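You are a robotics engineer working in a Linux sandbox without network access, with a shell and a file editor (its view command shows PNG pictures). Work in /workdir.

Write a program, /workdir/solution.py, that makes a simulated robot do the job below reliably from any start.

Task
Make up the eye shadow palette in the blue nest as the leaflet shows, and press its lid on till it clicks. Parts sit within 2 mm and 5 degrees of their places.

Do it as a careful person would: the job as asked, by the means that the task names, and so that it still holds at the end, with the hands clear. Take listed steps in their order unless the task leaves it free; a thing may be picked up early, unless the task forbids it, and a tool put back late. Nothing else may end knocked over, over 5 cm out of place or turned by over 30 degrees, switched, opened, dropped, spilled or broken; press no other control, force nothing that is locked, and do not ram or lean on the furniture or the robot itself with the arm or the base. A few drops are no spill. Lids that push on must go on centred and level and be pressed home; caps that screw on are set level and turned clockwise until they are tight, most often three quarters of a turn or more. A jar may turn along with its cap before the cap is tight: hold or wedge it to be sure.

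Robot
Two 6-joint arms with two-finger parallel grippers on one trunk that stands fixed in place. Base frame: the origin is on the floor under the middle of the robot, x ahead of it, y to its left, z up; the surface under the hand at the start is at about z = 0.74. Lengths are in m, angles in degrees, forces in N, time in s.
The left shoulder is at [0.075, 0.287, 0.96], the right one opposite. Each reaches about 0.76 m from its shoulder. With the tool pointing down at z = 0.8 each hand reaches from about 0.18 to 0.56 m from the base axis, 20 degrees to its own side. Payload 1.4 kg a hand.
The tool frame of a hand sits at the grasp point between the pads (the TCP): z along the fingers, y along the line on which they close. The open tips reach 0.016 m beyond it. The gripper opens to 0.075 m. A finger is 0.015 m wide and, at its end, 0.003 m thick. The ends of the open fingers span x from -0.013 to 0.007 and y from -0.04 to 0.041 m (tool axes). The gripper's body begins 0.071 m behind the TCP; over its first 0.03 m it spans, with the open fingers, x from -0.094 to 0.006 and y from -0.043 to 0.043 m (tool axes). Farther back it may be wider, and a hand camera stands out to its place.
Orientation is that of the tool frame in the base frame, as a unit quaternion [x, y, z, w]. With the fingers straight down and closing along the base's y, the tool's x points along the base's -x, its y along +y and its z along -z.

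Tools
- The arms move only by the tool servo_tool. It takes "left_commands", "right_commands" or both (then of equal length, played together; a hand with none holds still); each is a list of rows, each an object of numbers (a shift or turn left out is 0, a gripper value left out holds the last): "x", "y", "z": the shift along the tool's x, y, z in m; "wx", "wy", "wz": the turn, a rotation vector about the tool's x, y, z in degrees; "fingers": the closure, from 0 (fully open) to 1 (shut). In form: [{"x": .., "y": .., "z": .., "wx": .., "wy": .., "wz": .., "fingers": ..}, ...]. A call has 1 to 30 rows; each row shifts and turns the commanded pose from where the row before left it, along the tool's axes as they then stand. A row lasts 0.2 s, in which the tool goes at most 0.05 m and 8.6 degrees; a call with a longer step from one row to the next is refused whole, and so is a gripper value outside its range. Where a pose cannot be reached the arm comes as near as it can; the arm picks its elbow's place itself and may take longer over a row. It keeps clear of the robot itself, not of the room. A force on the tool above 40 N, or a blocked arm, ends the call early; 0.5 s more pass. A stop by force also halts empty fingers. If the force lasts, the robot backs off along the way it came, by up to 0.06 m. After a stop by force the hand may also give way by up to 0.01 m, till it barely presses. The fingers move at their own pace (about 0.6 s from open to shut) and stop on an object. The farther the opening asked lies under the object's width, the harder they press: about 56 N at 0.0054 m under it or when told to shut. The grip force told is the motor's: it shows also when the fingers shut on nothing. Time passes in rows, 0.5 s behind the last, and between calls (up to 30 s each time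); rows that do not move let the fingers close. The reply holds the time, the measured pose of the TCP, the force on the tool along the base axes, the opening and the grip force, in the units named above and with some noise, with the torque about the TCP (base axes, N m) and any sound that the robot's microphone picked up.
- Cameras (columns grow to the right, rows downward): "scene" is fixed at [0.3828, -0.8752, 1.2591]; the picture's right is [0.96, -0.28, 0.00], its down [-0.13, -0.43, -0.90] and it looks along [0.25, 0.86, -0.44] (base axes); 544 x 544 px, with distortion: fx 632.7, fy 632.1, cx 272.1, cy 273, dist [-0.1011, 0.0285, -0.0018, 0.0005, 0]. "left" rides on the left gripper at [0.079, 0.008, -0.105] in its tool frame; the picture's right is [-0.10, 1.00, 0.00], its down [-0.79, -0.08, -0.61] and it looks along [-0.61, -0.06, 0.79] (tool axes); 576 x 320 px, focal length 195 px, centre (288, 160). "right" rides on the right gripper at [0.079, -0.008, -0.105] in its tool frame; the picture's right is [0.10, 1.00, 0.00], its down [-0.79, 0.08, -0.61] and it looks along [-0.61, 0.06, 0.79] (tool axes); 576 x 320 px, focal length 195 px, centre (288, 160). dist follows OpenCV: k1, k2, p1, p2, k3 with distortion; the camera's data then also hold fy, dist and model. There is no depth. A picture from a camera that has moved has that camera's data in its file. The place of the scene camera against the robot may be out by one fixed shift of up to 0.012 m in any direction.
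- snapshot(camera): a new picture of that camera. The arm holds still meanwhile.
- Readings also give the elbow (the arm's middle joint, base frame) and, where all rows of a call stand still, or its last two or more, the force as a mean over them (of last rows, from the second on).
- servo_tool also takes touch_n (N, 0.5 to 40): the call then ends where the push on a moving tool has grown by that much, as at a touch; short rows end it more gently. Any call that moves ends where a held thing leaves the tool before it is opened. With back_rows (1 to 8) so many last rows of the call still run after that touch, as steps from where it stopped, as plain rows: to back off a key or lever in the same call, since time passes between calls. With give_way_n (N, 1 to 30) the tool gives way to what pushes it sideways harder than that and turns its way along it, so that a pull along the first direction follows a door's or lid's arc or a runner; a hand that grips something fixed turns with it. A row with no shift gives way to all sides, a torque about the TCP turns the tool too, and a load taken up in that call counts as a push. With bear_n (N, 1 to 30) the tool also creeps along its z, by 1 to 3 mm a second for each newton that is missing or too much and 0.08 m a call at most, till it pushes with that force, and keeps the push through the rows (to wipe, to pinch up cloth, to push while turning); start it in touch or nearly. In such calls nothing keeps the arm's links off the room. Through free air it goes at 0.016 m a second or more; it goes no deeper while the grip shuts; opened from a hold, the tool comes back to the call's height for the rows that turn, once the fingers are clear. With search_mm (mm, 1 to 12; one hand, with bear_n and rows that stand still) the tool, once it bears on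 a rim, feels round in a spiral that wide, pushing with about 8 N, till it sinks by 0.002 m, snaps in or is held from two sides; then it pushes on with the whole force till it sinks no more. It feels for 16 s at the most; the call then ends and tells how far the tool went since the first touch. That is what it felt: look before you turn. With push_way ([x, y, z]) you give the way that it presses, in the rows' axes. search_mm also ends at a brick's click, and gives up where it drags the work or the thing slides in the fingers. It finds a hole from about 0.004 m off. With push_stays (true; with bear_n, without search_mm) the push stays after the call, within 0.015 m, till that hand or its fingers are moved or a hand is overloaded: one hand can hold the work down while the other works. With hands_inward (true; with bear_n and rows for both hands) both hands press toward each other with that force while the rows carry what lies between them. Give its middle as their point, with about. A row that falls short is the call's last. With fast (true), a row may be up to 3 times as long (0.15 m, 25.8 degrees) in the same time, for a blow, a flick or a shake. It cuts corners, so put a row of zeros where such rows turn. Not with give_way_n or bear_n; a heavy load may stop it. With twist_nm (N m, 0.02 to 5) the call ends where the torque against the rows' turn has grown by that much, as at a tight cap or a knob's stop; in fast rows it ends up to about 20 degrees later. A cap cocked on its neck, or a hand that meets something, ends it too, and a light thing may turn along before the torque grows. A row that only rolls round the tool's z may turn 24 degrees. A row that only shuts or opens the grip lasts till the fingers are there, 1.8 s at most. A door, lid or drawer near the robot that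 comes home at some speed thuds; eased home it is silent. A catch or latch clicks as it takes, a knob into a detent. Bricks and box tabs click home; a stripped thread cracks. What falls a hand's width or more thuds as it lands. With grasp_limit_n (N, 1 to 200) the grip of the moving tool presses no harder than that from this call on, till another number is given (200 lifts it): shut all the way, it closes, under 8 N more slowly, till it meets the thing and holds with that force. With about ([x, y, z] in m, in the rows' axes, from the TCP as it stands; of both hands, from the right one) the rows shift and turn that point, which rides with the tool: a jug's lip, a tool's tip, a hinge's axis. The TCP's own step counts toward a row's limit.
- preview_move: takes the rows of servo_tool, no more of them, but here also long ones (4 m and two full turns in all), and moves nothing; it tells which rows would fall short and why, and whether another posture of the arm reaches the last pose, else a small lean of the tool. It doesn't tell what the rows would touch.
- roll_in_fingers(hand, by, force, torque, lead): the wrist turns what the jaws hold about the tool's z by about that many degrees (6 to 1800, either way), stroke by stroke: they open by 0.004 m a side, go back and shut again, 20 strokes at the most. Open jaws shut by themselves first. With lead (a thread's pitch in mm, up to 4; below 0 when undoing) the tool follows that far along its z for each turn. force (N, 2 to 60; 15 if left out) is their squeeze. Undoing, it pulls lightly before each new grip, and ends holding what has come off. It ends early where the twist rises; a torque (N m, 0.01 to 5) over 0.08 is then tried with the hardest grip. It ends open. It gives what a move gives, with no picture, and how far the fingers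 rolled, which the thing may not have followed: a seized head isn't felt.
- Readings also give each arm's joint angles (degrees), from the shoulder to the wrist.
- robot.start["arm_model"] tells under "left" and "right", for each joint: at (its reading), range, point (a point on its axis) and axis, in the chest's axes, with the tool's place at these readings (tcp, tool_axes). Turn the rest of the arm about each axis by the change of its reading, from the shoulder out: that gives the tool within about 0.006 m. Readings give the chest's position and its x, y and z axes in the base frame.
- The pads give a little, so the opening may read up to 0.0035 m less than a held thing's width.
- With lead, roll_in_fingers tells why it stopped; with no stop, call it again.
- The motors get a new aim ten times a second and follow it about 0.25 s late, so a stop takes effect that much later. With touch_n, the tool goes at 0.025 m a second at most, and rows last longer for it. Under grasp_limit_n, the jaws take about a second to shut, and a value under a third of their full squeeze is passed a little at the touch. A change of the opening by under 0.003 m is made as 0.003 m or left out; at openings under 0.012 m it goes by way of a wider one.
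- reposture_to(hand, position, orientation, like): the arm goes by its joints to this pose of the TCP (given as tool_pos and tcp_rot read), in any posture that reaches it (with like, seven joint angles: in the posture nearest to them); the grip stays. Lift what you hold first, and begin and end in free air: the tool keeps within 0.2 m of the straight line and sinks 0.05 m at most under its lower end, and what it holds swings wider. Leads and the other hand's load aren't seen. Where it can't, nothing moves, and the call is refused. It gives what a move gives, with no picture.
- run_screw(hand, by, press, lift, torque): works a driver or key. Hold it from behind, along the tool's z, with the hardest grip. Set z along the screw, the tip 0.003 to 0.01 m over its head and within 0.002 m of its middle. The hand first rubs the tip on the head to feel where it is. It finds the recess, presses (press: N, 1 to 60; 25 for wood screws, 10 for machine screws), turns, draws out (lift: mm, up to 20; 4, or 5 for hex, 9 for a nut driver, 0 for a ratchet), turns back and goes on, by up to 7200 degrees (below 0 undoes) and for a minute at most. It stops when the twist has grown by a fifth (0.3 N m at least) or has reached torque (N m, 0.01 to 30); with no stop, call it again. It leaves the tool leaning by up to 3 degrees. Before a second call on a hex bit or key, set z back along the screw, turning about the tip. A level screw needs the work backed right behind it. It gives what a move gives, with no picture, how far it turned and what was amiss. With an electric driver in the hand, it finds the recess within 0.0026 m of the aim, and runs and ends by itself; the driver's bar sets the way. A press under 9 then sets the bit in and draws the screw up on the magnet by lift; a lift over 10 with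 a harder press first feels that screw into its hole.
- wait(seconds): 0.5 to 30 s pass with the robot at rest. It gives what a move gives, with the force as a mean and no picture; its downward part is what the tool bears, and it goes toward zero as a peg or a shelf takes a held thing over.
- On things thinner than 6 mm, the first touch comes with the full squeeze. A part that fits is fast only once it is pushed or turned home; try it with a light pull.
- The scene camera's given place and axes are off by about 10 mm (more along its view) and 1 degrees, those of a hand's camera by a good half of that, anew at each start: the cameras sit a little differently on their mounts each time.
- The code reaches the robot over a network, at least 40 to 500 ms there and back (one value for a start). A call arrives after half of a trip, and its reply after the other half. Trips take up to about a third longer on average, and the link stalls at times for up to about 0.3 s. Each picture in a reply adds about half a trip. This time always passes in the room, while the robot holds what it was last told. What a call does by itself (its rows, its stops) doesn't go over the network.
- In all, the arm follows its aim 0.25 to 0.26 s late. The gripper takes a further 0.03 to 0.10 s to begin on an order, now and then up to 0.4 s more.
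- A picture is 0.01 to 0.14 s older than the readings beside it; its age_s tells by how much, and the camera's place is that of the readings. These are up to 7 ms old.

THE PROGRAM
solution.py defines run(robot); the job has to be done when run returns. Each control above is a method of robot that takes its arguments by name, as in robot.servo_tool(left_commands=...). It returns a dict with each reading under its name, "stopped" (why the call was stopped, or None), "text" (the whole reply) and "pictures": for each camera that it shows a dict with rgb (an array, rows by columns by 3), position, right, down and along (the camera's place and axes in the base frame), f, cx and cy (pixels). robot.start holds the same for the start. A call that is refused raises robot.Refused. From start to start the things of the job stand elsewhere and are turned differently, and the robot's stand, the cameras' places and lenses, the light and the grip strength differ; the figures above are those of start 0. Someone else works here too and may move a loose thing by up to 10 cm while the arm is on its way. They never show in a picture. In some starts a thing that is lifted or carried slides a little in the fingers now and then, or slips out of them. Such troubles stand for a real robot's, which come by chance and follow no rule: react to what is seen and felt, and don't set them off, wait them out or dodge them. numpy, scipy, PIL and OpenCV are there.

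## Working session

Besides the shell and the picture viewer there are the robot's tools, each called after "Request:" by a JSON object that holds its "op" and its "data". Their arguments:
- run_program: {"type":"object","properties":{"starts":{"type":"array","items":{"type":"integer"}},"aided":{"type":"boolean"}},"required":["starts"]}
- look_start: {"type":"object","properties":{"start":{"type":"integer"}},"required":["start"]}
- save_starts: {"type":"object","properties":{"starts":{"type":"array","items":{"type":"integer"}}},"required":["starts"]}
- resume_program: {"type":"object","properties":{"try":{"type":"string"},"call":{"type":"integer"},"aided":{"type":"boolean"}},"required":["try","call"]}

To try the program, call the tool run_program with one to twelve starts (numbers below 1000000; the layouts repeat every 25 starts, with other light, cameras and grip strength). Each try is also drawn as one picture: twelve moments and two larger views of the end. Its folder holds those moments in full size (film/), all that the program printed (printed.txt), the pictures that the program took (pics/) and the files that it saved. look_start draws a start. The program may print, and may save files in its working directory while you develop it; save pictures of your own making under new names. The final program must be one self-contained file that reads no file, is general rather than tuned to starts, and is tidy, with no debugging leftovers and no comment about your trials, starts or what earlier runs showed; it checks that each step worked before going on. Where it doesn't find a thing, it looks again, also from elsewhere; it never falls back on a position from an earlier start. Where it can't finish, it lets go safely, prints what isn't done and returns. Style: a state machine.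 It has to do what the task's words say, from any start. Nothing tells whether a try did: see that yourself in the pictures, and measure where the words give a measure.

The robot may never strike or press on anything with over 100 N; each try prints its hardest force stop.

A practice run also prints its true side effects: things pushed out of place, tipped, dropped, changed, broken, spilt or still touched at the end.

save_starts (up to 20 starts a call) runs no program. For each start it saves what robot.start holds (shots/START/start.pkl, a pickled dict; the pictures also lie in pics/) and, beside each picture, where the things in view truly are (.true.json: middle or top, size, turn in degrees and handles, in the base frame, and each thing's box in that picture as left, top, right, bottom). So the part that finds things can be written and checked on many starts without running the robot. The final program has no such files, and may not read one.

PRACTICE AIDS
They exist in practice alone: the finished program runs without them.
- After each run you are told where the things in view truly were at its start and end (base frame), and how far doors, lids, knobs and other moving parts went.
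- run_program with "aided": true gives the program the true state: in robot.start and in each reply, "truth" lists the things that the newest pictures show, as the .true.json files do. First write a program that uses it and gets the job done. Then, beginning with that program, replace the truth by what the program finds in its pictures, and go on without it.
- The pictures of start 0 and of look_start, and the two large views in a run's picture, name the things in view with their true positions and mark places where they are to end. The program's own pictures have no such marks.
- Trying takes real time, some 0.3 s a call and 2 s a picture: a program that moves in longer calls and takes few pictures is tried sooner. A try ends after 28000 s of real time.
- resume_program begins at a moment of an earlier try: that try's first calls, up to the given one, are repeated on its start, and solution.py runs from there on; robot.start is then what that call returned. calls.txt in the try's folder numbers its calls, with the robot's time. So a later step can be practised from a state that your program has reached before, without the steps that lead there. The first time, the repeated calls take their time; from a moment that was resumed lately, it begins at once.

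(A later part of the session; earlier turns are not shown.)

```bash
cd /workdir && wc -l src/*.py && ls runs | tail -20
```

```text
  120 src/a_geometry.py
   70 src/b_arm_model.py
  166 src/c_fit.py
  158 src/d_models.py
  115 src/e_world.py
  148 src/f_arm.py
   93 src/g_find.py
   90 src/h_plan.py
  121 src/i_sight.py
  395 src/j_job.py
 1476 total
026_start6
026_start7
026_start8
026_start9
027_start1
028_start14
028_start2
028_start5
028_start6
028_start7
028_start8
029_start1
030_start1
031_start7
032_start12
032_start14
032_start2
032_start5
032_start6
032_start7
```

```bash
cd /workdir && cat src/j_job.py
```

```text
# ---------------------------------------------------------------- the job

PINCH = 4.6
DETOUR_COST = 14.0
LOOKOUTS = [(x, y) for x in (300, 430, 560) for y in (-360, -180, 0, 180, 360)]
ON_BORDER = (0, 15.5, 0)
NUDGED = spread(0.5, 0.5, 0, 0, 0, 0.3)
LET_GO = spread(1.5, 1.5, 2.0, 4, 4, 3)
SEATED = spread(0.5, 0.5, 0.1, 0.1, 0.1, 0.3)


class Job:
    """The state machine. Each state does one step, checks it and returns the next state."""

    def __init__(self, robot):
        self.world = World()
        self.sight = Sight(self.world)
        self.arms = [Arm(robot, self.world, side) for side in SIDE]
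        self.done, self.doubted, self.trays, self.tries = [], [], [], collections.Counter()
        self.whereabouts = {name: (430, 0) if name == "nest" else (520, 320 if kind.length > 100 else -320) for name, kind in KINDS.items()}
        self.part = self.wanted = self.plan = self.arm = None
        self.direct, self.turn, self.lead, self.landings, self.rise = True, 0, np.zeros(3), 0, 0.0

    def count_try(self, what, limit):
        self.tries[self.part, what] += 1
        if self.tries[self.part, what] > limit:
            raise Stuck(f"too many tries to {what} the {self.part or 'palette'}")

    def take_over(self, arm):
        """Parks the other hand, so that this one has the table to itself."""
        for other in self.arms:
            park = flat(290, SIDE[other.side] * 380, 950, 0) @ DOWN
            if other is not arm and norm((other.tool - park)[:3, 3]) > 60:
                other.travel(park, step=45)
        self.arm = arm

    def look_at(self, points, nearest, arms=(), anew=False):
        """Moves the loaded hand, or else the better placed one, to see the points; tells whether it could."""
        arms = arms or [arm for arm in self.arms if arm.load] or self.arms
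        options = [(*vantage(arm, points, nearest, anew), arm) for arm in arms]
        _, tool, arm = min(options, key=lambda o: o[0] + 8 * (o[2] is not self.arm) - SIDE[o[2].side] * points[:, 1].mean() / 15)
        if tool is not None:
            self.take_over(arm)
            arm.travel(tool, opening=None if arm.load else WIDEST)
        return tool is not None and (arm.calibrated or arm.calibrate(arm.look()))

    def outline_of(self, name, margin=0):
        return carry(self.world.pose(name), rectangle(KINDS[name].length + 2 * margin, KINDS[name].width + 2 * margin))

    def missing(self, name):
        """Gives up what is known of a thing's place, and goes on to look for it."""
        if self.world.knows(name):
            self.whereabouts[name] = self.world.pose(name)[:2, 3]
        self.sight.lose(name)
        self.wanted = name
        return self.search

    def take_stock(self, wanted):
        """Brings what is known up to date with the hand's picture; gives the places that look like the wanted thing."""
        world, arm = self.world, self.arm
        view, seen = self.sight.observe(arm)
        for name in set(world.poses) - world.nested - seen:
            T = inv(arm.camera) @ world.pose(name)
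            if norm(T[:3, 3]) < 350 and in_frame(view, T, name):
                self.sight.lose(name)
        unknown = [name for name in KINDS if name not in world.poses and not (arm.load and arm.load.name == name)]
        return {name: self.sight.discover(arm, view, name) for name in unknown}[wanted]

    def at_part(self, height):
        """The tool pose this high over the planned grip."""
        return shift(z=height) @ levelled(self.world.pose(self.part)) @ self.plan.grip.tool

    def seats(self):
        return [levelled(self.world.seat(self.part)) @ rz(turn) for turn in KINDS[self.part].turns]

    def free_spots(self):
        """Poses on the bare table at which the part can be put down."""
        world, kind = self.world, KINDS[self.part]
        taken = self.trays + [self.outline_of(name, 8) for name in KINDS if world.knows(name) and name != self.part]
        places = itertools.product(range(440, 270, -32), range(-360, 361, 60), range(0, 360, 30))
        spots = (flat(x, y, TABLE + kind.height, yaw) for x, y, yaw in places)
        room = rectangle(kind.length + 50, kind.width + 50)
        return [spot for spot in spots if not any(overlap(carry(spot, room), other) for other in taken)]

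    def over_seat(self, height, aside=(0, 0, 0)):
        """The tool pose that holds the part's foot this high over the rim of its seat."""
        x, y, yaw = self.lead + aside
        seat = levelled(self.world.seat(self.part)) @ flat(x, y, KINDS[self.part].sink + height, yaw)
        return seat @ rz(self.turn) @ inv(self.arm.load.T)

    def seat_in_reach(self):
        """Chooses which way round the held part goes in; tells whether the arm can put it there."""
        arm = self.arm
        costs = {turn: strain(arm, self.world.seat(self.part) @ rz(turn) @ inv(arm.load.T), 1.5) for turn in KINDS[self.part].turns}
        self.turn = min(costs, key=costs.get)
        return costs[self.turn] < np.inf

    def held_off_seat(self):
        return self.world.off_seat(self.part, self.arm.tool @ self.arm.load.T)

    def correct_aim(self, aside=(0, 0, 0)):
        """Learns from where the held part has come down."""
        off = self.held_off_seat()
        self.landings += 1
        miss = np.array([off[0, 3], off[1, 3], yaw_of(off)]) - aside
        self.lead = np.clip(self.lead - max(1 / (self.landings + 0.3), 0.35) * miss, -5, 5)

    def is_seated(self, name):
        kind = KINDS[name]
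        off = self.world.off_seat(name, self.world.pose(name))
        print("  lies ", name, to_vector(off))  # DEV
        height = off[2, 3] if kind.small else carry(off, kind.corners[:4])[:, 2].max()
        return np.abs(off[:2, 3]).max() < 2.2 and abs(yaw_of(off)) < 5 and height < (3.2 if name == "lid" else 0.45 * kind.sink)

    def watch(self, needed=("nest",)):
        """Looks at the held part and the nest; gives the state that deals with it if either is gone."""
        arm, span = self.arm, self.plan.grip.span
        seen = self.sight.observe(arm, ["nest"] + self.done)[1]
        if (self.part not in seen or arm.opening < span - 3) and not arm.grips(span):
            print(f"The {self.part} left the fingers.")
            self.whereabouts[self.part], arm.load = arm.tool[:2, 3], None
            self.let_go(10)
            return self.choose
        return next((self.missing(name) for name in needed if name not in seen), None)

    def let_go(self, wider):
        arm = self.arm
        arm.set_fingers(arm.opening + wider)
        arm.load = None
        arm.go(shift(z=14) @ arm.tool, shift(z=35) @ arm.tool)

    # ------------------------------------------------------------ states

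    def survey(self):
        """Finds the nest and, by what lies on them, the two trays; lets each hand see the nest."""
        world = self.world
        for name in ("nest", "insert", "applicator"):
            if not world.knows(name):
                return self.missing(name)
        for arm in sorted(self.arms, key=lambda arm: arm is not self.arm):
            if self.look_at(self.outline_of("nest"), 220, [arm]) and "nest" not in self.sight.observe(arm)[1]:
                return self.missing("nest")
        for name, beyond in (("insert", 0), ("applicator", 80)):
            T = levelled(world.pose(name))
            self.trays.append(carry(T, rectangle(240, 280, y=beyond * np.sign(T[0, 1]))))
        return self.choose

    def search(self):
        """Looks for the wanted thing from one place after another, and closer at what is like it."""
        name, world = self.wanted, self.world
        self.count_try("find what is needed for", 12)
        start, kind, tried = self.whereabouts[name], KINDS[name], []
        for x, y in [start] + sorted(LOOKOUTS, key=lambda spot: norm(np.subtract(spot, start))):
            if not self.look_at(rectangle(200, 200, x, y, 760), 290):
                continue
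            for place in self.take_stock(name)[:2]:
                if world.knows(name) or any(norm((place - other)[:2, 3]) < 15 for other in tried):
                    continue
                tried.append(place)
                if self.look_at(carry(place, rectangle(kind.length + 40, kind.width + 40)), 160):
                    self.take_stock(name)
            if world.knows(name):
                return self.bring if self.arm.load else self.choose if self.trays else self.survey
        raise Stuck(f"the {name} is nowhere to be seen")

    def choose(self):
        """Picks the next part, and the hand and grip that carry it to its seat or to a place for a new grip."""
        world = self.world
        self.part = part = next((name for name in PARTS if name not in self.done), None)
        if part is None:
            return self.press
        for name in ("nest", part):
            if not world.knows(name):
                return self.missing(name)
        self.count_try("reach", 12)
        if part not in world.nested and norm(world.off_seat(part, world.pose(part))[:3, 3]) < 8:
            self.doubted.append(part)
        if self.doubted:
            return self.inspect
        picks = holds(self.arms, part, [levelled(world.pose(part))])
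        self.plan, self.direct = best_carry([pick for pick in picks if abs(pick.grip.cant) <= 6], self.seats()), True
        if self.plan.cost > DETOUR_COST:
            detour = best_detour(picks, holds(self.arms, part, self.seats()), self.free_spots())
            if detour.cost + DETOUR_COST * (1 + self.tries[part, "put aside"]) < self.plan.cost:
                self.plan, self.direct = detour, False
        if self.plan is NO_PLAN:
            return self.missing(part)
        print("  plan", self.plan.arm.side, round(self.plan.cost), self.direct, self.plan.grip.key, self.plan.goal[:2, 3])  # DEV
        return self.approach

    def approach(self):
        """Lowers the open fingers round the part, by sight."""
        part, arm = self.part, self.plan.arm
        self.take_over(arm)
        arm.travel(self.at_part(42), opening=min(self.plan.grip.span + 10, WIDEST))
        for height in (20, 12):
            if part not in self.sight.observe(arm)[1]:
                return self.missing(part)
            if strain(arm, self.at_part(0), 2.5) == np.inf:
                return self.choose
            arm.lower(self.at_part(height))
        self.rise = 0.5
        on_nest = overlap(self.outline_of(part), self.outline_of("nest"))
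        return self.feel if KINDS[part].thin and not on_nest else self.centre

    def feel(self):
        """Lowers the fingertips onto the floor beside a thin part, to know how deep they will grip it."""
        part, arm = self.part, self.arm
        if part not in self.sight.observe(arm)[1]:
            return self.missing(part)
        on_stand = self.world.pose(part)[2, 3] > KINDS[part].stand - 5
        arm.land(self.at_part(0), OVERTRAVEL + (11 if on_stand else 3))
        if self.sight.felt_floor(arm, part):
            return self.centre
        arm.go(self.at_part(30))
        return self.missing(part)

    def centre(self):
        """Corrects the open fingers' place until they stand evenly round the part, at the right depth."""
        arm = self.arm
        for patience in np.arange(1, 2.5, 0.2):
            arm.lower(self.at_part(self.rise))
            if self.part not in self.sight.observe(arm)[1]:
                return self.missing(self.part)
            target = self.at_part(self.rise) @ TIP
            error, too_high = gap(target, arm.tool @ TIP), (arm.tool @ TIP - target)[2, 3]
            print("  off", error, round(too_high, 1))  # DEV
            if abs(error[0]) < 2.5 * patience and abs(error[1]) < 1.5 * patience and abs(too_high) < patience:
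                return self.grasp
        arm.go(self.at_part(30))
        return self.choose

    def grasp(self):
        """Shuts the fingers, checks the grip's width and depth, and lifts the part straight up."""
        arm, part, span = self.arm, self.part, self.plan.grip.span
        self.count_try("grip", 14)
        arm.set_fingers(span - PINCH)
        print("  width", round(arm.opening, 1), arm.reply[arm.side + "_grasp_force"])  # DEV
        if not arm.grips(span):
            self.let_go(14)
            return self.missing(part)
        arm.go(shift(z=-OVERTRAVEL) @ arm.tool, step=3)
        too_high = (arm.tool @ TIP - self.at_part(0) @ TIP)[2, 3]
        print("  rise", round(too_high, 1))  # DEV
        if abs(too_high) > (1.3 if KINDS[part].thin else 2.0):
            arm.go(arm.tool)
            arm.set_fingers(span + 10)
            self.rise = np.clip(self.rise - 0.5 * too_high, -1.5, 2)
            return self.centre
        lying = inv(arm.tool) @ self.world.pose(part)
        lying[1, 3] = 0
        self.sight.lose(part)
        arm.load = Load(part, lying)
        arm.go(shift(z=16) @ arm.tool, shift(z=34) @ arm.tool)
        return self.watch(needed=()) or (self.bring if self.direct else self.put_aside)

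    def put_aside(self):
        """Sets the part down on the table, where it can be taken with a grip that reaches its seat."""
        arm = self.arm
        self.count_try("put aside", 5)
        held = self.plan._replace(cost=0.0, grip=self.plan.grip._replace(tool=inv(arm.load.T)))
        spot = best_detour([held], holds(self.arms, self.part, self.seats()), self.free_spots()).goal
        if spot is None:
            raise Stuck(f"the seat of the {self.part} is out of reach")
        print("  spot", spot[:2, 3], round(yaw_of(spot)))  # DEV
        return self.set_down(spot) or self.choose

    def set_down(self, spot):
        arm = self.arm
        arm.travel(shift(z=30) @ spot @ inv(arm.load.T), step=22)
        trouble = self.watch(needed=())
        if trouble:
            return trouble
        tool = spot @ inv(arm.load.T)
        arm.land(shift(z=max(TABLE - arm.lowest_tip(tool), 0)) @ tool)
        self.world.put(self.part, spot @ shift(*gap(spot, arm.tool @ arm.load.T)[:2]), spread(3, 3, 1, 1, 1, 3))
        self.let_go(12)
        self.sight.observe(arm)

    def bring(self):
        """Carries the part over its seat, if the grip reaches there."""
        arm, kind = self.arm, KINDS[self.part]
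        self.lead, self.landings = np.zeros(3), 0
        if not self.seat_in_reach():
            return self.put_aside
        arm.travel(self.over_seat(30), step=22)
        arm.clicked = False
        trouble = self.watch()
        if trouble or not self.seat_in_reach():
            return trouble or self.put_aside
        print("  in hand", to_vector(arm.load.T @ self.plan.grip.tool))  # DEV
        arm.lower(self.over_seat(10, ON_BORDER if kind.small else (0, 0, 0)))
        return self.watch() or (self.gauge if kind.small else self.insert)

    def gauge(self):
        """Rests a pan on the border beside its well, which tells exactly how far down it is held."""
        arm, kind = self.arm, KINDS[self.part]
        arm.land(self.over_seat(0, ON_BORDER), 7)
        trouble = self.watch()
        if trouble:
            return trouble
        print("  gauge", to_vector(self.held_off_seat()))  # DEV
        arm.load.move_along_ray(arm.tool, arm.mount, self.held_off_seat()[2, 3] - kind.sink)
        self.correct_aim(ON_BORDER)
        return self.insert

    def insert(self):
        """Lowers the part into its seat; if it stays on the rim, corrects the aim for another try."""
        arm, kind = self.arm, KINDS[self.part]
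        self.count_try("seat", 45)
        arm.land(self.over_seat(0), kind.sink + 3.5)
        self.world.loosen("nest", NUDGED)
        trouble = self.watch()
        if trouble:
            return trouble
        off = self.held_off_seat()
        print("  down ", to_vector(off), carry(off, kind.corners[:4])[:, 2].max().round(1), self.lead)  # DEV
        stop = max(0, kind.sink - kind.height + (arm.tool @ arm.load.T)[2, 3] - arm.lowest_tip(arm.tool))
        if carry(off, kind.corners[:4])[:, 2].max() < (kind.sink + stop) / 2 + 0.3:
            self.let_go(4)
            self.world.put(self.part, self.world.seat(self.part), LET_GO, nested=True)
            self.doubted = [name for name in self.done if KINDS[name].thin and self.part == "applicator"] + [self.part]
            return self.inspect
        self.correct_aim()
        if self.landings < 14:
            return self.insert
        self.doubted = list(self.done)
        return self.put_aside

    def inspect(self):
        """Checks that the doubted parts lie in their seats: from more than one side, unless one was just put there."""
        world, arm = self.world, self.arm
        names, self.doubted = self.doubted, []
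        views = 1 if names == [self.part] and self.part in world.nested else 2
        for name in names:
            world.put(name, world.pose(name), LET_GO, nested=True)
        seen = collections.Counter(self.sight.observe(arm)[1])
        for _ in range(3):
            if all(seen[name] >= views and self.is_seated(name) for name in names):
                break
            if self.look_at(np.vstack([self.outline_of(name, 12) for name in names]), 150, [arm], anew=True):
                seen.update(self.sight.observe(arm)[1])
        self.done = [name for name in self.done if name not in names]
        for name in names:
            if not seen[name]:
                self.whereabouts[name] = world.pose(name)[:2, 3]
                self.sight.lose(name)
            elif self.is_seated(name):
                self.done.append(name)
                if name != "lid":
                    world.pin(name, world.seat(name), SEATED)
        return self.choose

    def press(self):
        """Presses on the middle of the lid with shut fingers until it clicks."""
        world = self.world
        self.count_try("press", 4)
        tools = (rz(heading) @ DOWN @ ry(-lean) @ inv(TIP) for heading in range(0, 360, 30) for lean in (0, 8, 16))
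        options = [(arm, tool) for tool in tools for arm in self.arms]
        top = levelled(world.pose("lid"))
        arm, tool = min(options, key=lambda o: strain(o[0], top @ o[1]) + tilt_of(o[1] @ DOWN) ** 2 / 20 + 3 * (o[0] is not self.arm))
        self.take_over(arm)
        arm.travel(shift(z=25) @ top @ tool, opening=15)
        if "nest" not in self.sight.observe(arm)[1]:
            return self.missing("nest")
        arm.land(levelled(world.pose("lid")) @ tool)
        arm.press_till_click()
        self.sight.observe(arm)  # DEV
        self.is_seated("lid")  # DEV
        return self.finish if any(arm.clicked for arm in self.arms) else self.press

    def give_up(self):
        """Puts down what is held, and tells what is left undone."""
        arm = self.arm
        if arm and arm.load:
            spot = min(self.free_spots(), key=lambda T: strain(arm, T @ inv(arm.load.T)))
            self.set_down(spot)
        print("Not done:", ", ".join([name for name in PARTS if name not in self.done] + ["pressing the lid on"]))
        return self.finish

    def finish(self):
        """Takes both hands out of the way."""
        self.take_over(None)


def run(robot):
    job = Job(robot)
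    state = job.survey
    while state:
        try:
            state = state()
        except (Stuck, robot.Refused) as reason:
            print("Stopped:", reason)
            state = None if state in (job.give_up, job.finish) else job.give_up
```

```bash
cd /workdir && cat src/a_geometry.py src/b_arm_model.py src/c_fit.py
```

```text
import collections
import functools
import itertools
import re

import cv2
import numpy as np
from scipy.spatial.transform import Rotation

# ---------------------------------------------------------------- poses (4 x 4; mm and degrees)


def pose(at=(0, 0, 0), turn=None):
    T = np.eye(4)
    T[:3, 3] = at
    if turn is not None:
        T[:3, :3] = turn
    return T


def shift(x=0.0, y=0.0, z=0.0):
    return pose((x, y, z))


def _turn(i, j, degrees):
    c, s = np.cos(np.radians(degrees)), np.sin(np.radians(degrees))
    T = np.eye(4)
    T[i, i], T[i, j], T[j, i], T[j, j] = c, -s, s, c
    return T


def rx(degrees):
    return _turn(1, 2, degrees)


def ry(degrees):
    return _turn(2, 0, degrees)


def rz(degrees):
    return _turn(0, 1, degrees)


def inv(T):
    return pose(-T[:3, :3].T @ T[:3, 3], T[:3, :3].T)


def carry(T, points):
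    return np.asarray(points, float) @ T[:3, :3].T + T[:3, 3]


def from_vector(v):
    """Pose of a shift v[:3] and a rotation vector v[3:]."""
    return pose(v[:3], Rotation.from_rotvec(np.radians(v[3:])).as_matrix())


def to_vector(T):
    return np.r_[T[:3, 3], np.degrees(Rotation.from_matrix(T[:3, :3]).as_rotvec())]


def gap(A, B):
    """Where B lies in A's frame, as a vector."""
    return to_vector(inv(A) @ B)


def yaw_of(T):
    return np.degrees(np.arctan2(T[1, 0], T[0, 0]))


def tilt_of(T):
    return np.degrees(np.arccos(np.clip(T[2, 2], -1, 1)))


def flat(x, y, z, yaw):
    return shift(x, y, z) @ rz(yaw)


def levelled(T):
    return flat(*T[:3, 3], yaw_of(T))


def wrap(degrees, period=360.0):
    return (degrees + period / 2) % period - period / 2


def norm(v):
    return float(np.linalg.norm(v))


def spread(*sigmas):
    return np.diag(np.square(np.asarray(sigmas, float)))


def transfer(T):
    """Maps a small motion of a frame to that of the frame at T within it."""
    R, (x, y, z) = T[:3, :3], np.radians(T[:3, 3])
    A = np.zeros((6, 6))
    A[:3, :3] = A[3:, 3:] = R.T
    A[:3, 3:] = -R.T @ np.array([[0, -z, y], [z, 0, -x], [-y, x, 0]])
    return A


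def moved_spread(cov, T):
    A = transfer(T)
    return A @ cov @ A.T


def rectangle(w, h, x=0.0, y=0.0, z=0.0):
    return np.array([[x - w / 2, y - h / 2, z], [x + w / 2, y - h / 2, z],
                     [x + w / 2, y + h / 2, z], [x - w / 2, y + h / 2, z]])


def overlap(corners, others):
    """Whether two convex outlines meet, as seen from above."""
    return cv2.intersectConvexConvex(np.float32(corners[:, :2]), np.float32(others[:, :2]))[0] > 0


def block(w, h, depth, x=0.0, y=0.0, z=0.0):
    return np.vstack([rectangle(w, h, x, y, z), rectangle(w, h, x, y, z - depth)])

# ---------------------------------------------------------------- the arms' kinematics

SIDE = {"left": 1, "right": -1}
DOWN = pose(turn=np.diag([-1.0, 1.0, -1.0]))
WRIST_TO_TCP = shift(44.0, 0, 166.3)
UPPER_ARM, FOREARM = 264.0, norm((245.0, 60.0))
FOREARM_BEND = np.degrees(np.arctan2(60.0, 245.0))
JOINT_LOW = np.array([-148.0, -88, 21, -88, -88, -118])
JOINT_HIGH = np.array([148.0, 118, 175, 88, 88, 118])


def shoulder(side):
    return np.array([60.0, 300.0 * SIDE[side], 960.0])


def forward(side, q):
    elbow = pose(shoulder(side)) @ rz(q[0]) @ shift(x=20) @ ry(q[1]) @ shift(z=UPPER_ARM)
    wrist = elbow @ ry(q[2] - 90) @ shift(245, 0, 60) @ ry(q[3] - 90) @ shift(z=-74)
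    return wrist @ rx(q[4]) @ rz(q[5]) @ DOWN @ WRIST_TO_TCP


def joints_for(side, T, least_elbow=FOREARM_BEND):
    """The joint angles for a tool pose; where it is too far away, those that reach out toward it."""
    wrist = (T @ inv(WRIST_TO_TCP))[:3, 3] - shoulder(side)
    base = np.degrees(np.arctan2(wrist[1], wrist[0]))
    R = rz(-base) @ T @ DOWN
    pitch, sway, roll = np.degrees([np.arctan2(R[0, 2], R[2, 2]), np.arcsin(np.clip(-R[1, 2], -1, 1)),
                                    np.arctan2(R[1, 0], R[1, 1])])
    x = np.hypot(*wrist[:2]) - 20 + 74 * np.sin(np.radians(pitch))
    z = wrist[2] + 74 * np.cos(np.radians(pitch))
    cosine = np.clip((x * x + z * z - UPPER_ARM ** 2 - FOREARM ** 2) / (2 * UPPER_ARM * FOREARM), -1, 1)
    bend = max(np.arccos(cosine), np.radians(least_elbow - FOREARM_BEND))
    upper = np.degrees(np.arctan2(x, z) - np.arctan2(FOREARM * np.sin(bend), UPPER_ARM + FOREARM * np.cos(bend)))
    elbow = np.degrees(bend) + FOREARM_BEND
    return np.array([base, upper, elbow, pitch + 180 - upper - elbow, sway, roll])


def jacobian(side, q):
    """The tool's motion in its own frame for one degree of each joint."""
    T = forward(side, q)
    return np.array([gap(T, forward(side, q + 0.01 * e)) * 100 for e in np.eye(6)]).T


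def leeway(q):
    """How many degrees the joint nearest to its limit has left, or how many mm of reach, whichever is less."""
    reach, longest = (UPPER_ARM + FOREARM) * np.cos(np.radians(np.array([q[2], JOINT_LOW[2]]) - FOREARM_BEND) / 2)
    return float(min(np.minimum(q - JOINT_LOW, JOINT_HIGH - q).min(), longest - reach))


def trunk_gap(tool):
    """How far the gripper and the wrist stay from the robot's trunk."""
    return float((carry(tool, [(-46, 0, -62), (40, 0, -167)])[:, 0] - (253, 209)).min() + max(tool[2, 3] - 760, 0) / 4)


def sweep(side, q0, q1):
    """Joint angles that carry the tool round the shoulder, at an even height and tilt."""
    ends = []
    for q in (q0, q1):
        T, heading = forward(side, q), q[0] + q[5]
        x, y, z = T[:3, 3] - shoulder(side)
        ends.append((np.array([np.degrees(np.arctan2(y, x)), np.hypot(x, y), z, heading]), pose(turn=(rz(-heading) @ T)[:3, :3])))
    (start, tilt), (end, last_tilt) = ends
    count = int(np.ceil(max(np.abs(q1 - q0).max() / 6, 1)))
    path = []
    for share in np.arange(1, count) / count:
        bearing, radius, z, heading = start + share * (end - start)
        turn = rz(heading - bearing) @ tilt @ from_vector(share * gap(tilt, last_tilt))
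        nearer = (joints_for(side, pose(shoulder(side)) @ rz(bearing) @ shift(r, 0, z) @ turn) for r in np.arange(radius, 150, -5))
        path.append(next((q for q in nearer if q[2] > min(q0[2], q1[2], 35) - 1), q0 + share * (q1 - q0)))
    return [np.clip(q, JOINT_LOW, JOINT_HIGH) for q in path] + [q1]
# ---------------------------------------------------------------- fitting edge models to pictures


class View:
    """A picture with its lens, and a mask of what hides the things looked for.

    Its layers are red, green, blue, and a faint reddish tint that tells the case's rim from its reflections.
    """

    def __init__(self, picture, balance=1.0):
        self.rgb = (picture["rgb"] * balance).astype(np.float32)
        self.layers = np.dstack([self.rgb, np.clip(self.rgb @ np.float32([2, -1, -1]), -12, 12)])
        self.f = float(picture["f"])
        self.centre = np.array([picture["cx"], picture["cy"]], float) - 0.5
        self.hidden = np.zeros(self.rgb.shape[:2], np.uint8)

    def project(self, points):
        return points[..., :2] / np.maximum(points[..., 2:], 1.0) * self.f + self.centre

    def cover(self, shapes, margin=2, base=None):
        """The mask with convex shapes (corner points in the camera's frame) added."""
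        mask = np.zeros_like(self.hidden)
        for points in shapes:
            hull = cv2.convexHull(np.round(self.project(points) * 8).astype(np.int32))
            cv2.fillConvexPoly(mask, hull, 1, shift=3)
        if margin:
            mask = cv2.dilate(mask, cv2.getStructuringElement(cv2.MORPH_ELLIPSE, (2 * margin + 1,) * 2))
        return mask | (self.hidden if base is None else base)

    def shows(self, uv, mask, border=3):
        h, w = mask.shape
        inside = (uv[..., 0] > border) & (uv[..., 0] < w - 1 - border) & (uv[..., 1] > border) & (uv[..., 1] < h - 1 - border)
        u = np.clip(np.round(uv[..., 0]).astype(int), 0, w - 1)
        v = np.clip(np.round(uv[..., 1]).astype(int), 0, h - 1)
        return inside & (mask[v, u] == 0)

    def sample(self, uv, method):
        grid = uv.reshape(uv.shape[0], -1, 2).astype(np.float32)
        out = cv2.remap(self.layers, grid[..., 0], grid[..., 1], method, borderMode=cv2.BORDER_REPLICATE)
        return out.reshape(uv.shape[:-1] + (4,))

    def colours(self, uv):
        return self.sample(uv, cv2.INTER_LINEAR)[..., :3]


class Trace:
    """Points along a model's edges at one pose, with the steps in colour found across them.

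    An edge is (start, end, weights): weights . layers rises by about 1 or more from its right
    side to its left side, as seen from the camera.
    """

    STEP = 0.5

    def __init__(self, view, model, T, mask):
        edges = model(inv(T)[:3, 3])
        a, b, weights = (np.array([e[i] for e in edges], float) for i in range(3))
        length = np.linalg.norm(view.project(carry(T, b)) - view.project(carry(T, a)), axis=1)
        length = np.clip(length, 1.0, 600.0)
        count = np.clip((length - 3) / 2.5, length > 3.5, 60).astype(int)
        edge = np.repeat(np.arange(len(edges)), count)
        rank = np.arange(len(edge)) - np.repeat(np.cumsum(count) - count, count)
        trim = np.minimum(1.5 / length[edge], 0.5)
        share = trim + (1 - 2 * trim) * (rank + 0.5) / count[edge]
        X = a[edge] + share[:, None] * (b - a)[edge]
        P = carry(T, X)
        uv = view.project(P)
        along = view.project(carry(T, X + 1e-3 * (b - a)[edge])) - uv
        keep = view.shows(uv, mask) & (P[:, 2] > 20)
        self.view, self.mask = view, mask
        self.edge, self.weights, X, P, self.uv, along = (v[keep] for v in (edge, weights[edge], X, P, uv, along))
        self.fellows = np.bincount(self.edge)[self.edge]
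        self.along = along / np.linalg.norm(along, axis=1, keepdims=True)
        self.normal = np.c_[self.along[:, 1], -self.along[:, 0]]
        slope = np.c_[self.normal, -(self.normal * P[:, :2]).sum(1) / P[:, 2]] * (view.f / P[:, 2:])
        slope = slope @ T[:3, :3]
        self.jacobian = np.c_[slope, np.radians(np.cross(X, slope))]

    def steps(self, reach):
        """Offsets across the edges, and the height of the step that peaks at each (else 0)."""
        s = np.arange(-reach - 1.25, reach + 1.3, self.STEP)
        line = self.uv[:, None] + s[None, :, None] * self.normal[:, None]
        band = line[:, :, None] + np.array([-1.0, 0.0, 1.0])[:, None] * self.along[:, None, None]
        level = np.einsum("nstc,nc->ns", self.view.sample(band, cv2.INTER_CUBIC), self.weights) / 3
        rise = level[:, 3:] - level[:, :-3]
        before, here, after = rise[:, :-2], rise[:, 1:-1], rise[:, 2:]
        offset = (s[3:] + s[:-3])[1:-1] / 2
        peak = (here >= before) & (here > after) & (here > 0.35)
        peak &= self.view.shows(self.uv[:, None] + offset[None, :, None] * self.normal[:, None], self.mask, 1)
        fine = 0.5 * (before - after) / np.minimum(before - 2 * here + after, -1e-6)
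        return offset + self.STEP * np.clip(fine, -1, 1), np.where(peak, here, 0.0)

    def nearest(self, reach):
        offset, height = self.steps(reach)
        best = (np.sqrt(height) * np.exp(-0.5 * (offset / reach) ** 2)).argmax(1)
        rows = np.arange(len(best))
        return offset[rows, best], np.minimum(height[rows, best], 1.0)

    def likeliest(self, cov, rng):
        """The change of pose, within the spread cov, that brings most points onto steps."""
        sigma = np.sqrt(np.einsum("ni,ij,nj->n", self.jacobian, cov, self.jacobian))
        reach = float(np.ceil(np.clip(3 * np.percentile(sigma, 85), 3, 36)))
        rows = np.arange(len(sigma))[::max(1, len(sigma) // 220)]
        height = np.minimum(self.steps(reach)[1][rows], 1.0).astype(np.float32)
        say = self.fellows[rows] ** -0.5 / np.sum(self.fellows[rows] ** -0.5)
        J, information = self.jacobian[rows], np.linalg.inv(cov)
        root = np.linalg.cholesky(cov)
        pool = np.zeros((1, 6))
        scatter, blur = root * 1.2, max(1.0, reach / 7)
        for _ in range(6):
            near = height.copy()
            for k in range(1, int(2.5 * blur / self.STEP) + 1):
                fade = np.exp(-0.5 * (k * self.STEP / blur) ** 2)
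                np.maximum(near[:, k:], fade * height[:, :-k], out=near[:, k:])
                np.maximum(near[:, :-k], fade * height[:, k:], out=near[:, :-k])
            near -= near.mean(1, keepdims=True)
            near[:, 0] = near[:, -1] = 0
            trials = np.vstack([pool, pool[rng.integers(len(pool), size=1500)] + rng.normal(size=(1500, 6)) @ scatter.T])
            cell = np.clip(np.round((trials @ J.T + reach) / self.STEP).astype(int), 0, near.shape[1] - 1)
            score = near[np.arange(len(rows)), cell] @ say - 0.006 * np.einsum("ni,ij,nj->n", trials, information, trials)
            pool = trials[np.argsort(-score)[:40]]
            blur = max(0.8, blur * 0.7)
            scatter = np.linalg.cholesky(np.linalg.inv(information / 0.5 + J.T @ J / len(J) / (0.5 * blur ** 2)))
        return pool[0]


class Fit:
    """A fitted pose T in the camera's frame, and the share and count of the edge points that agree.

    What the picture alone says of a change d from the guess costs d.information.d / 2 - pull.d.
    """

    def __init__(self, T, cov, share=0.0, count=0, information=None, pull=None):
        self.T, self.cov, self.share, self.count = T, cov, share, count
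        self.information, self.pull = information, pull

    def good(self, share=0.6, count=20):
        return self.share >= share and self.count >= count


def fit(view, model, guess, cov, mask=None, head_start=np.eye(4)):
    """Refines the pose guess (camera frame; spread cov in the model's frame) against the picture."""
    mask = view.hidden if mask is None else mask
    information, T = np.linalg.inv(cov), guess @ head_start
    rng = np.random.default_rng(0)
    for scale in (1.0, 0.1):
        trace = Trace(view, model, T, mask)
        if len(trace.uv) < 6:
            return Fit(guess, cov)
        T = T @ from_vector(trace.likeliest(cov * scale, rng))
    for reach, softness in ((2.5, 1.0), (2.0, 0.6), (1.5, 0.45), (1.5, 0.4)):
        trace = Trace(view, model, T, mask)
        if len(trace.uv) < 6:
            return Fit(guess, cov)
        offset, height = trace.nearest(reach)
        J, change, drift = trace.jacobian, np.zeros(6), gap(guess, T)
        trust = height / (0.3 ** 2 + trace.fellows * 0.12 ** 2)
        for _ in range(5):
            weight = trust / (1 + ((offset - J @ change) / softness) ** 2) ** 2
            H = information + (J.T * weight) @ J
            change = np.linalg.solve(H, J.T @ (weight * offset) - information @ drift)
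        T = T @ from_vector(change)
    agree = (np.abs(offset - J @ change) < 0.8) & (height > 0.5)
    share = float(np.average(agree, weights=trace.fellows ** -0.5))
    return Fit(T, np.linalg.inv(H), share, int(agree.sum()), H - information, H @ gap(guess, T))
```

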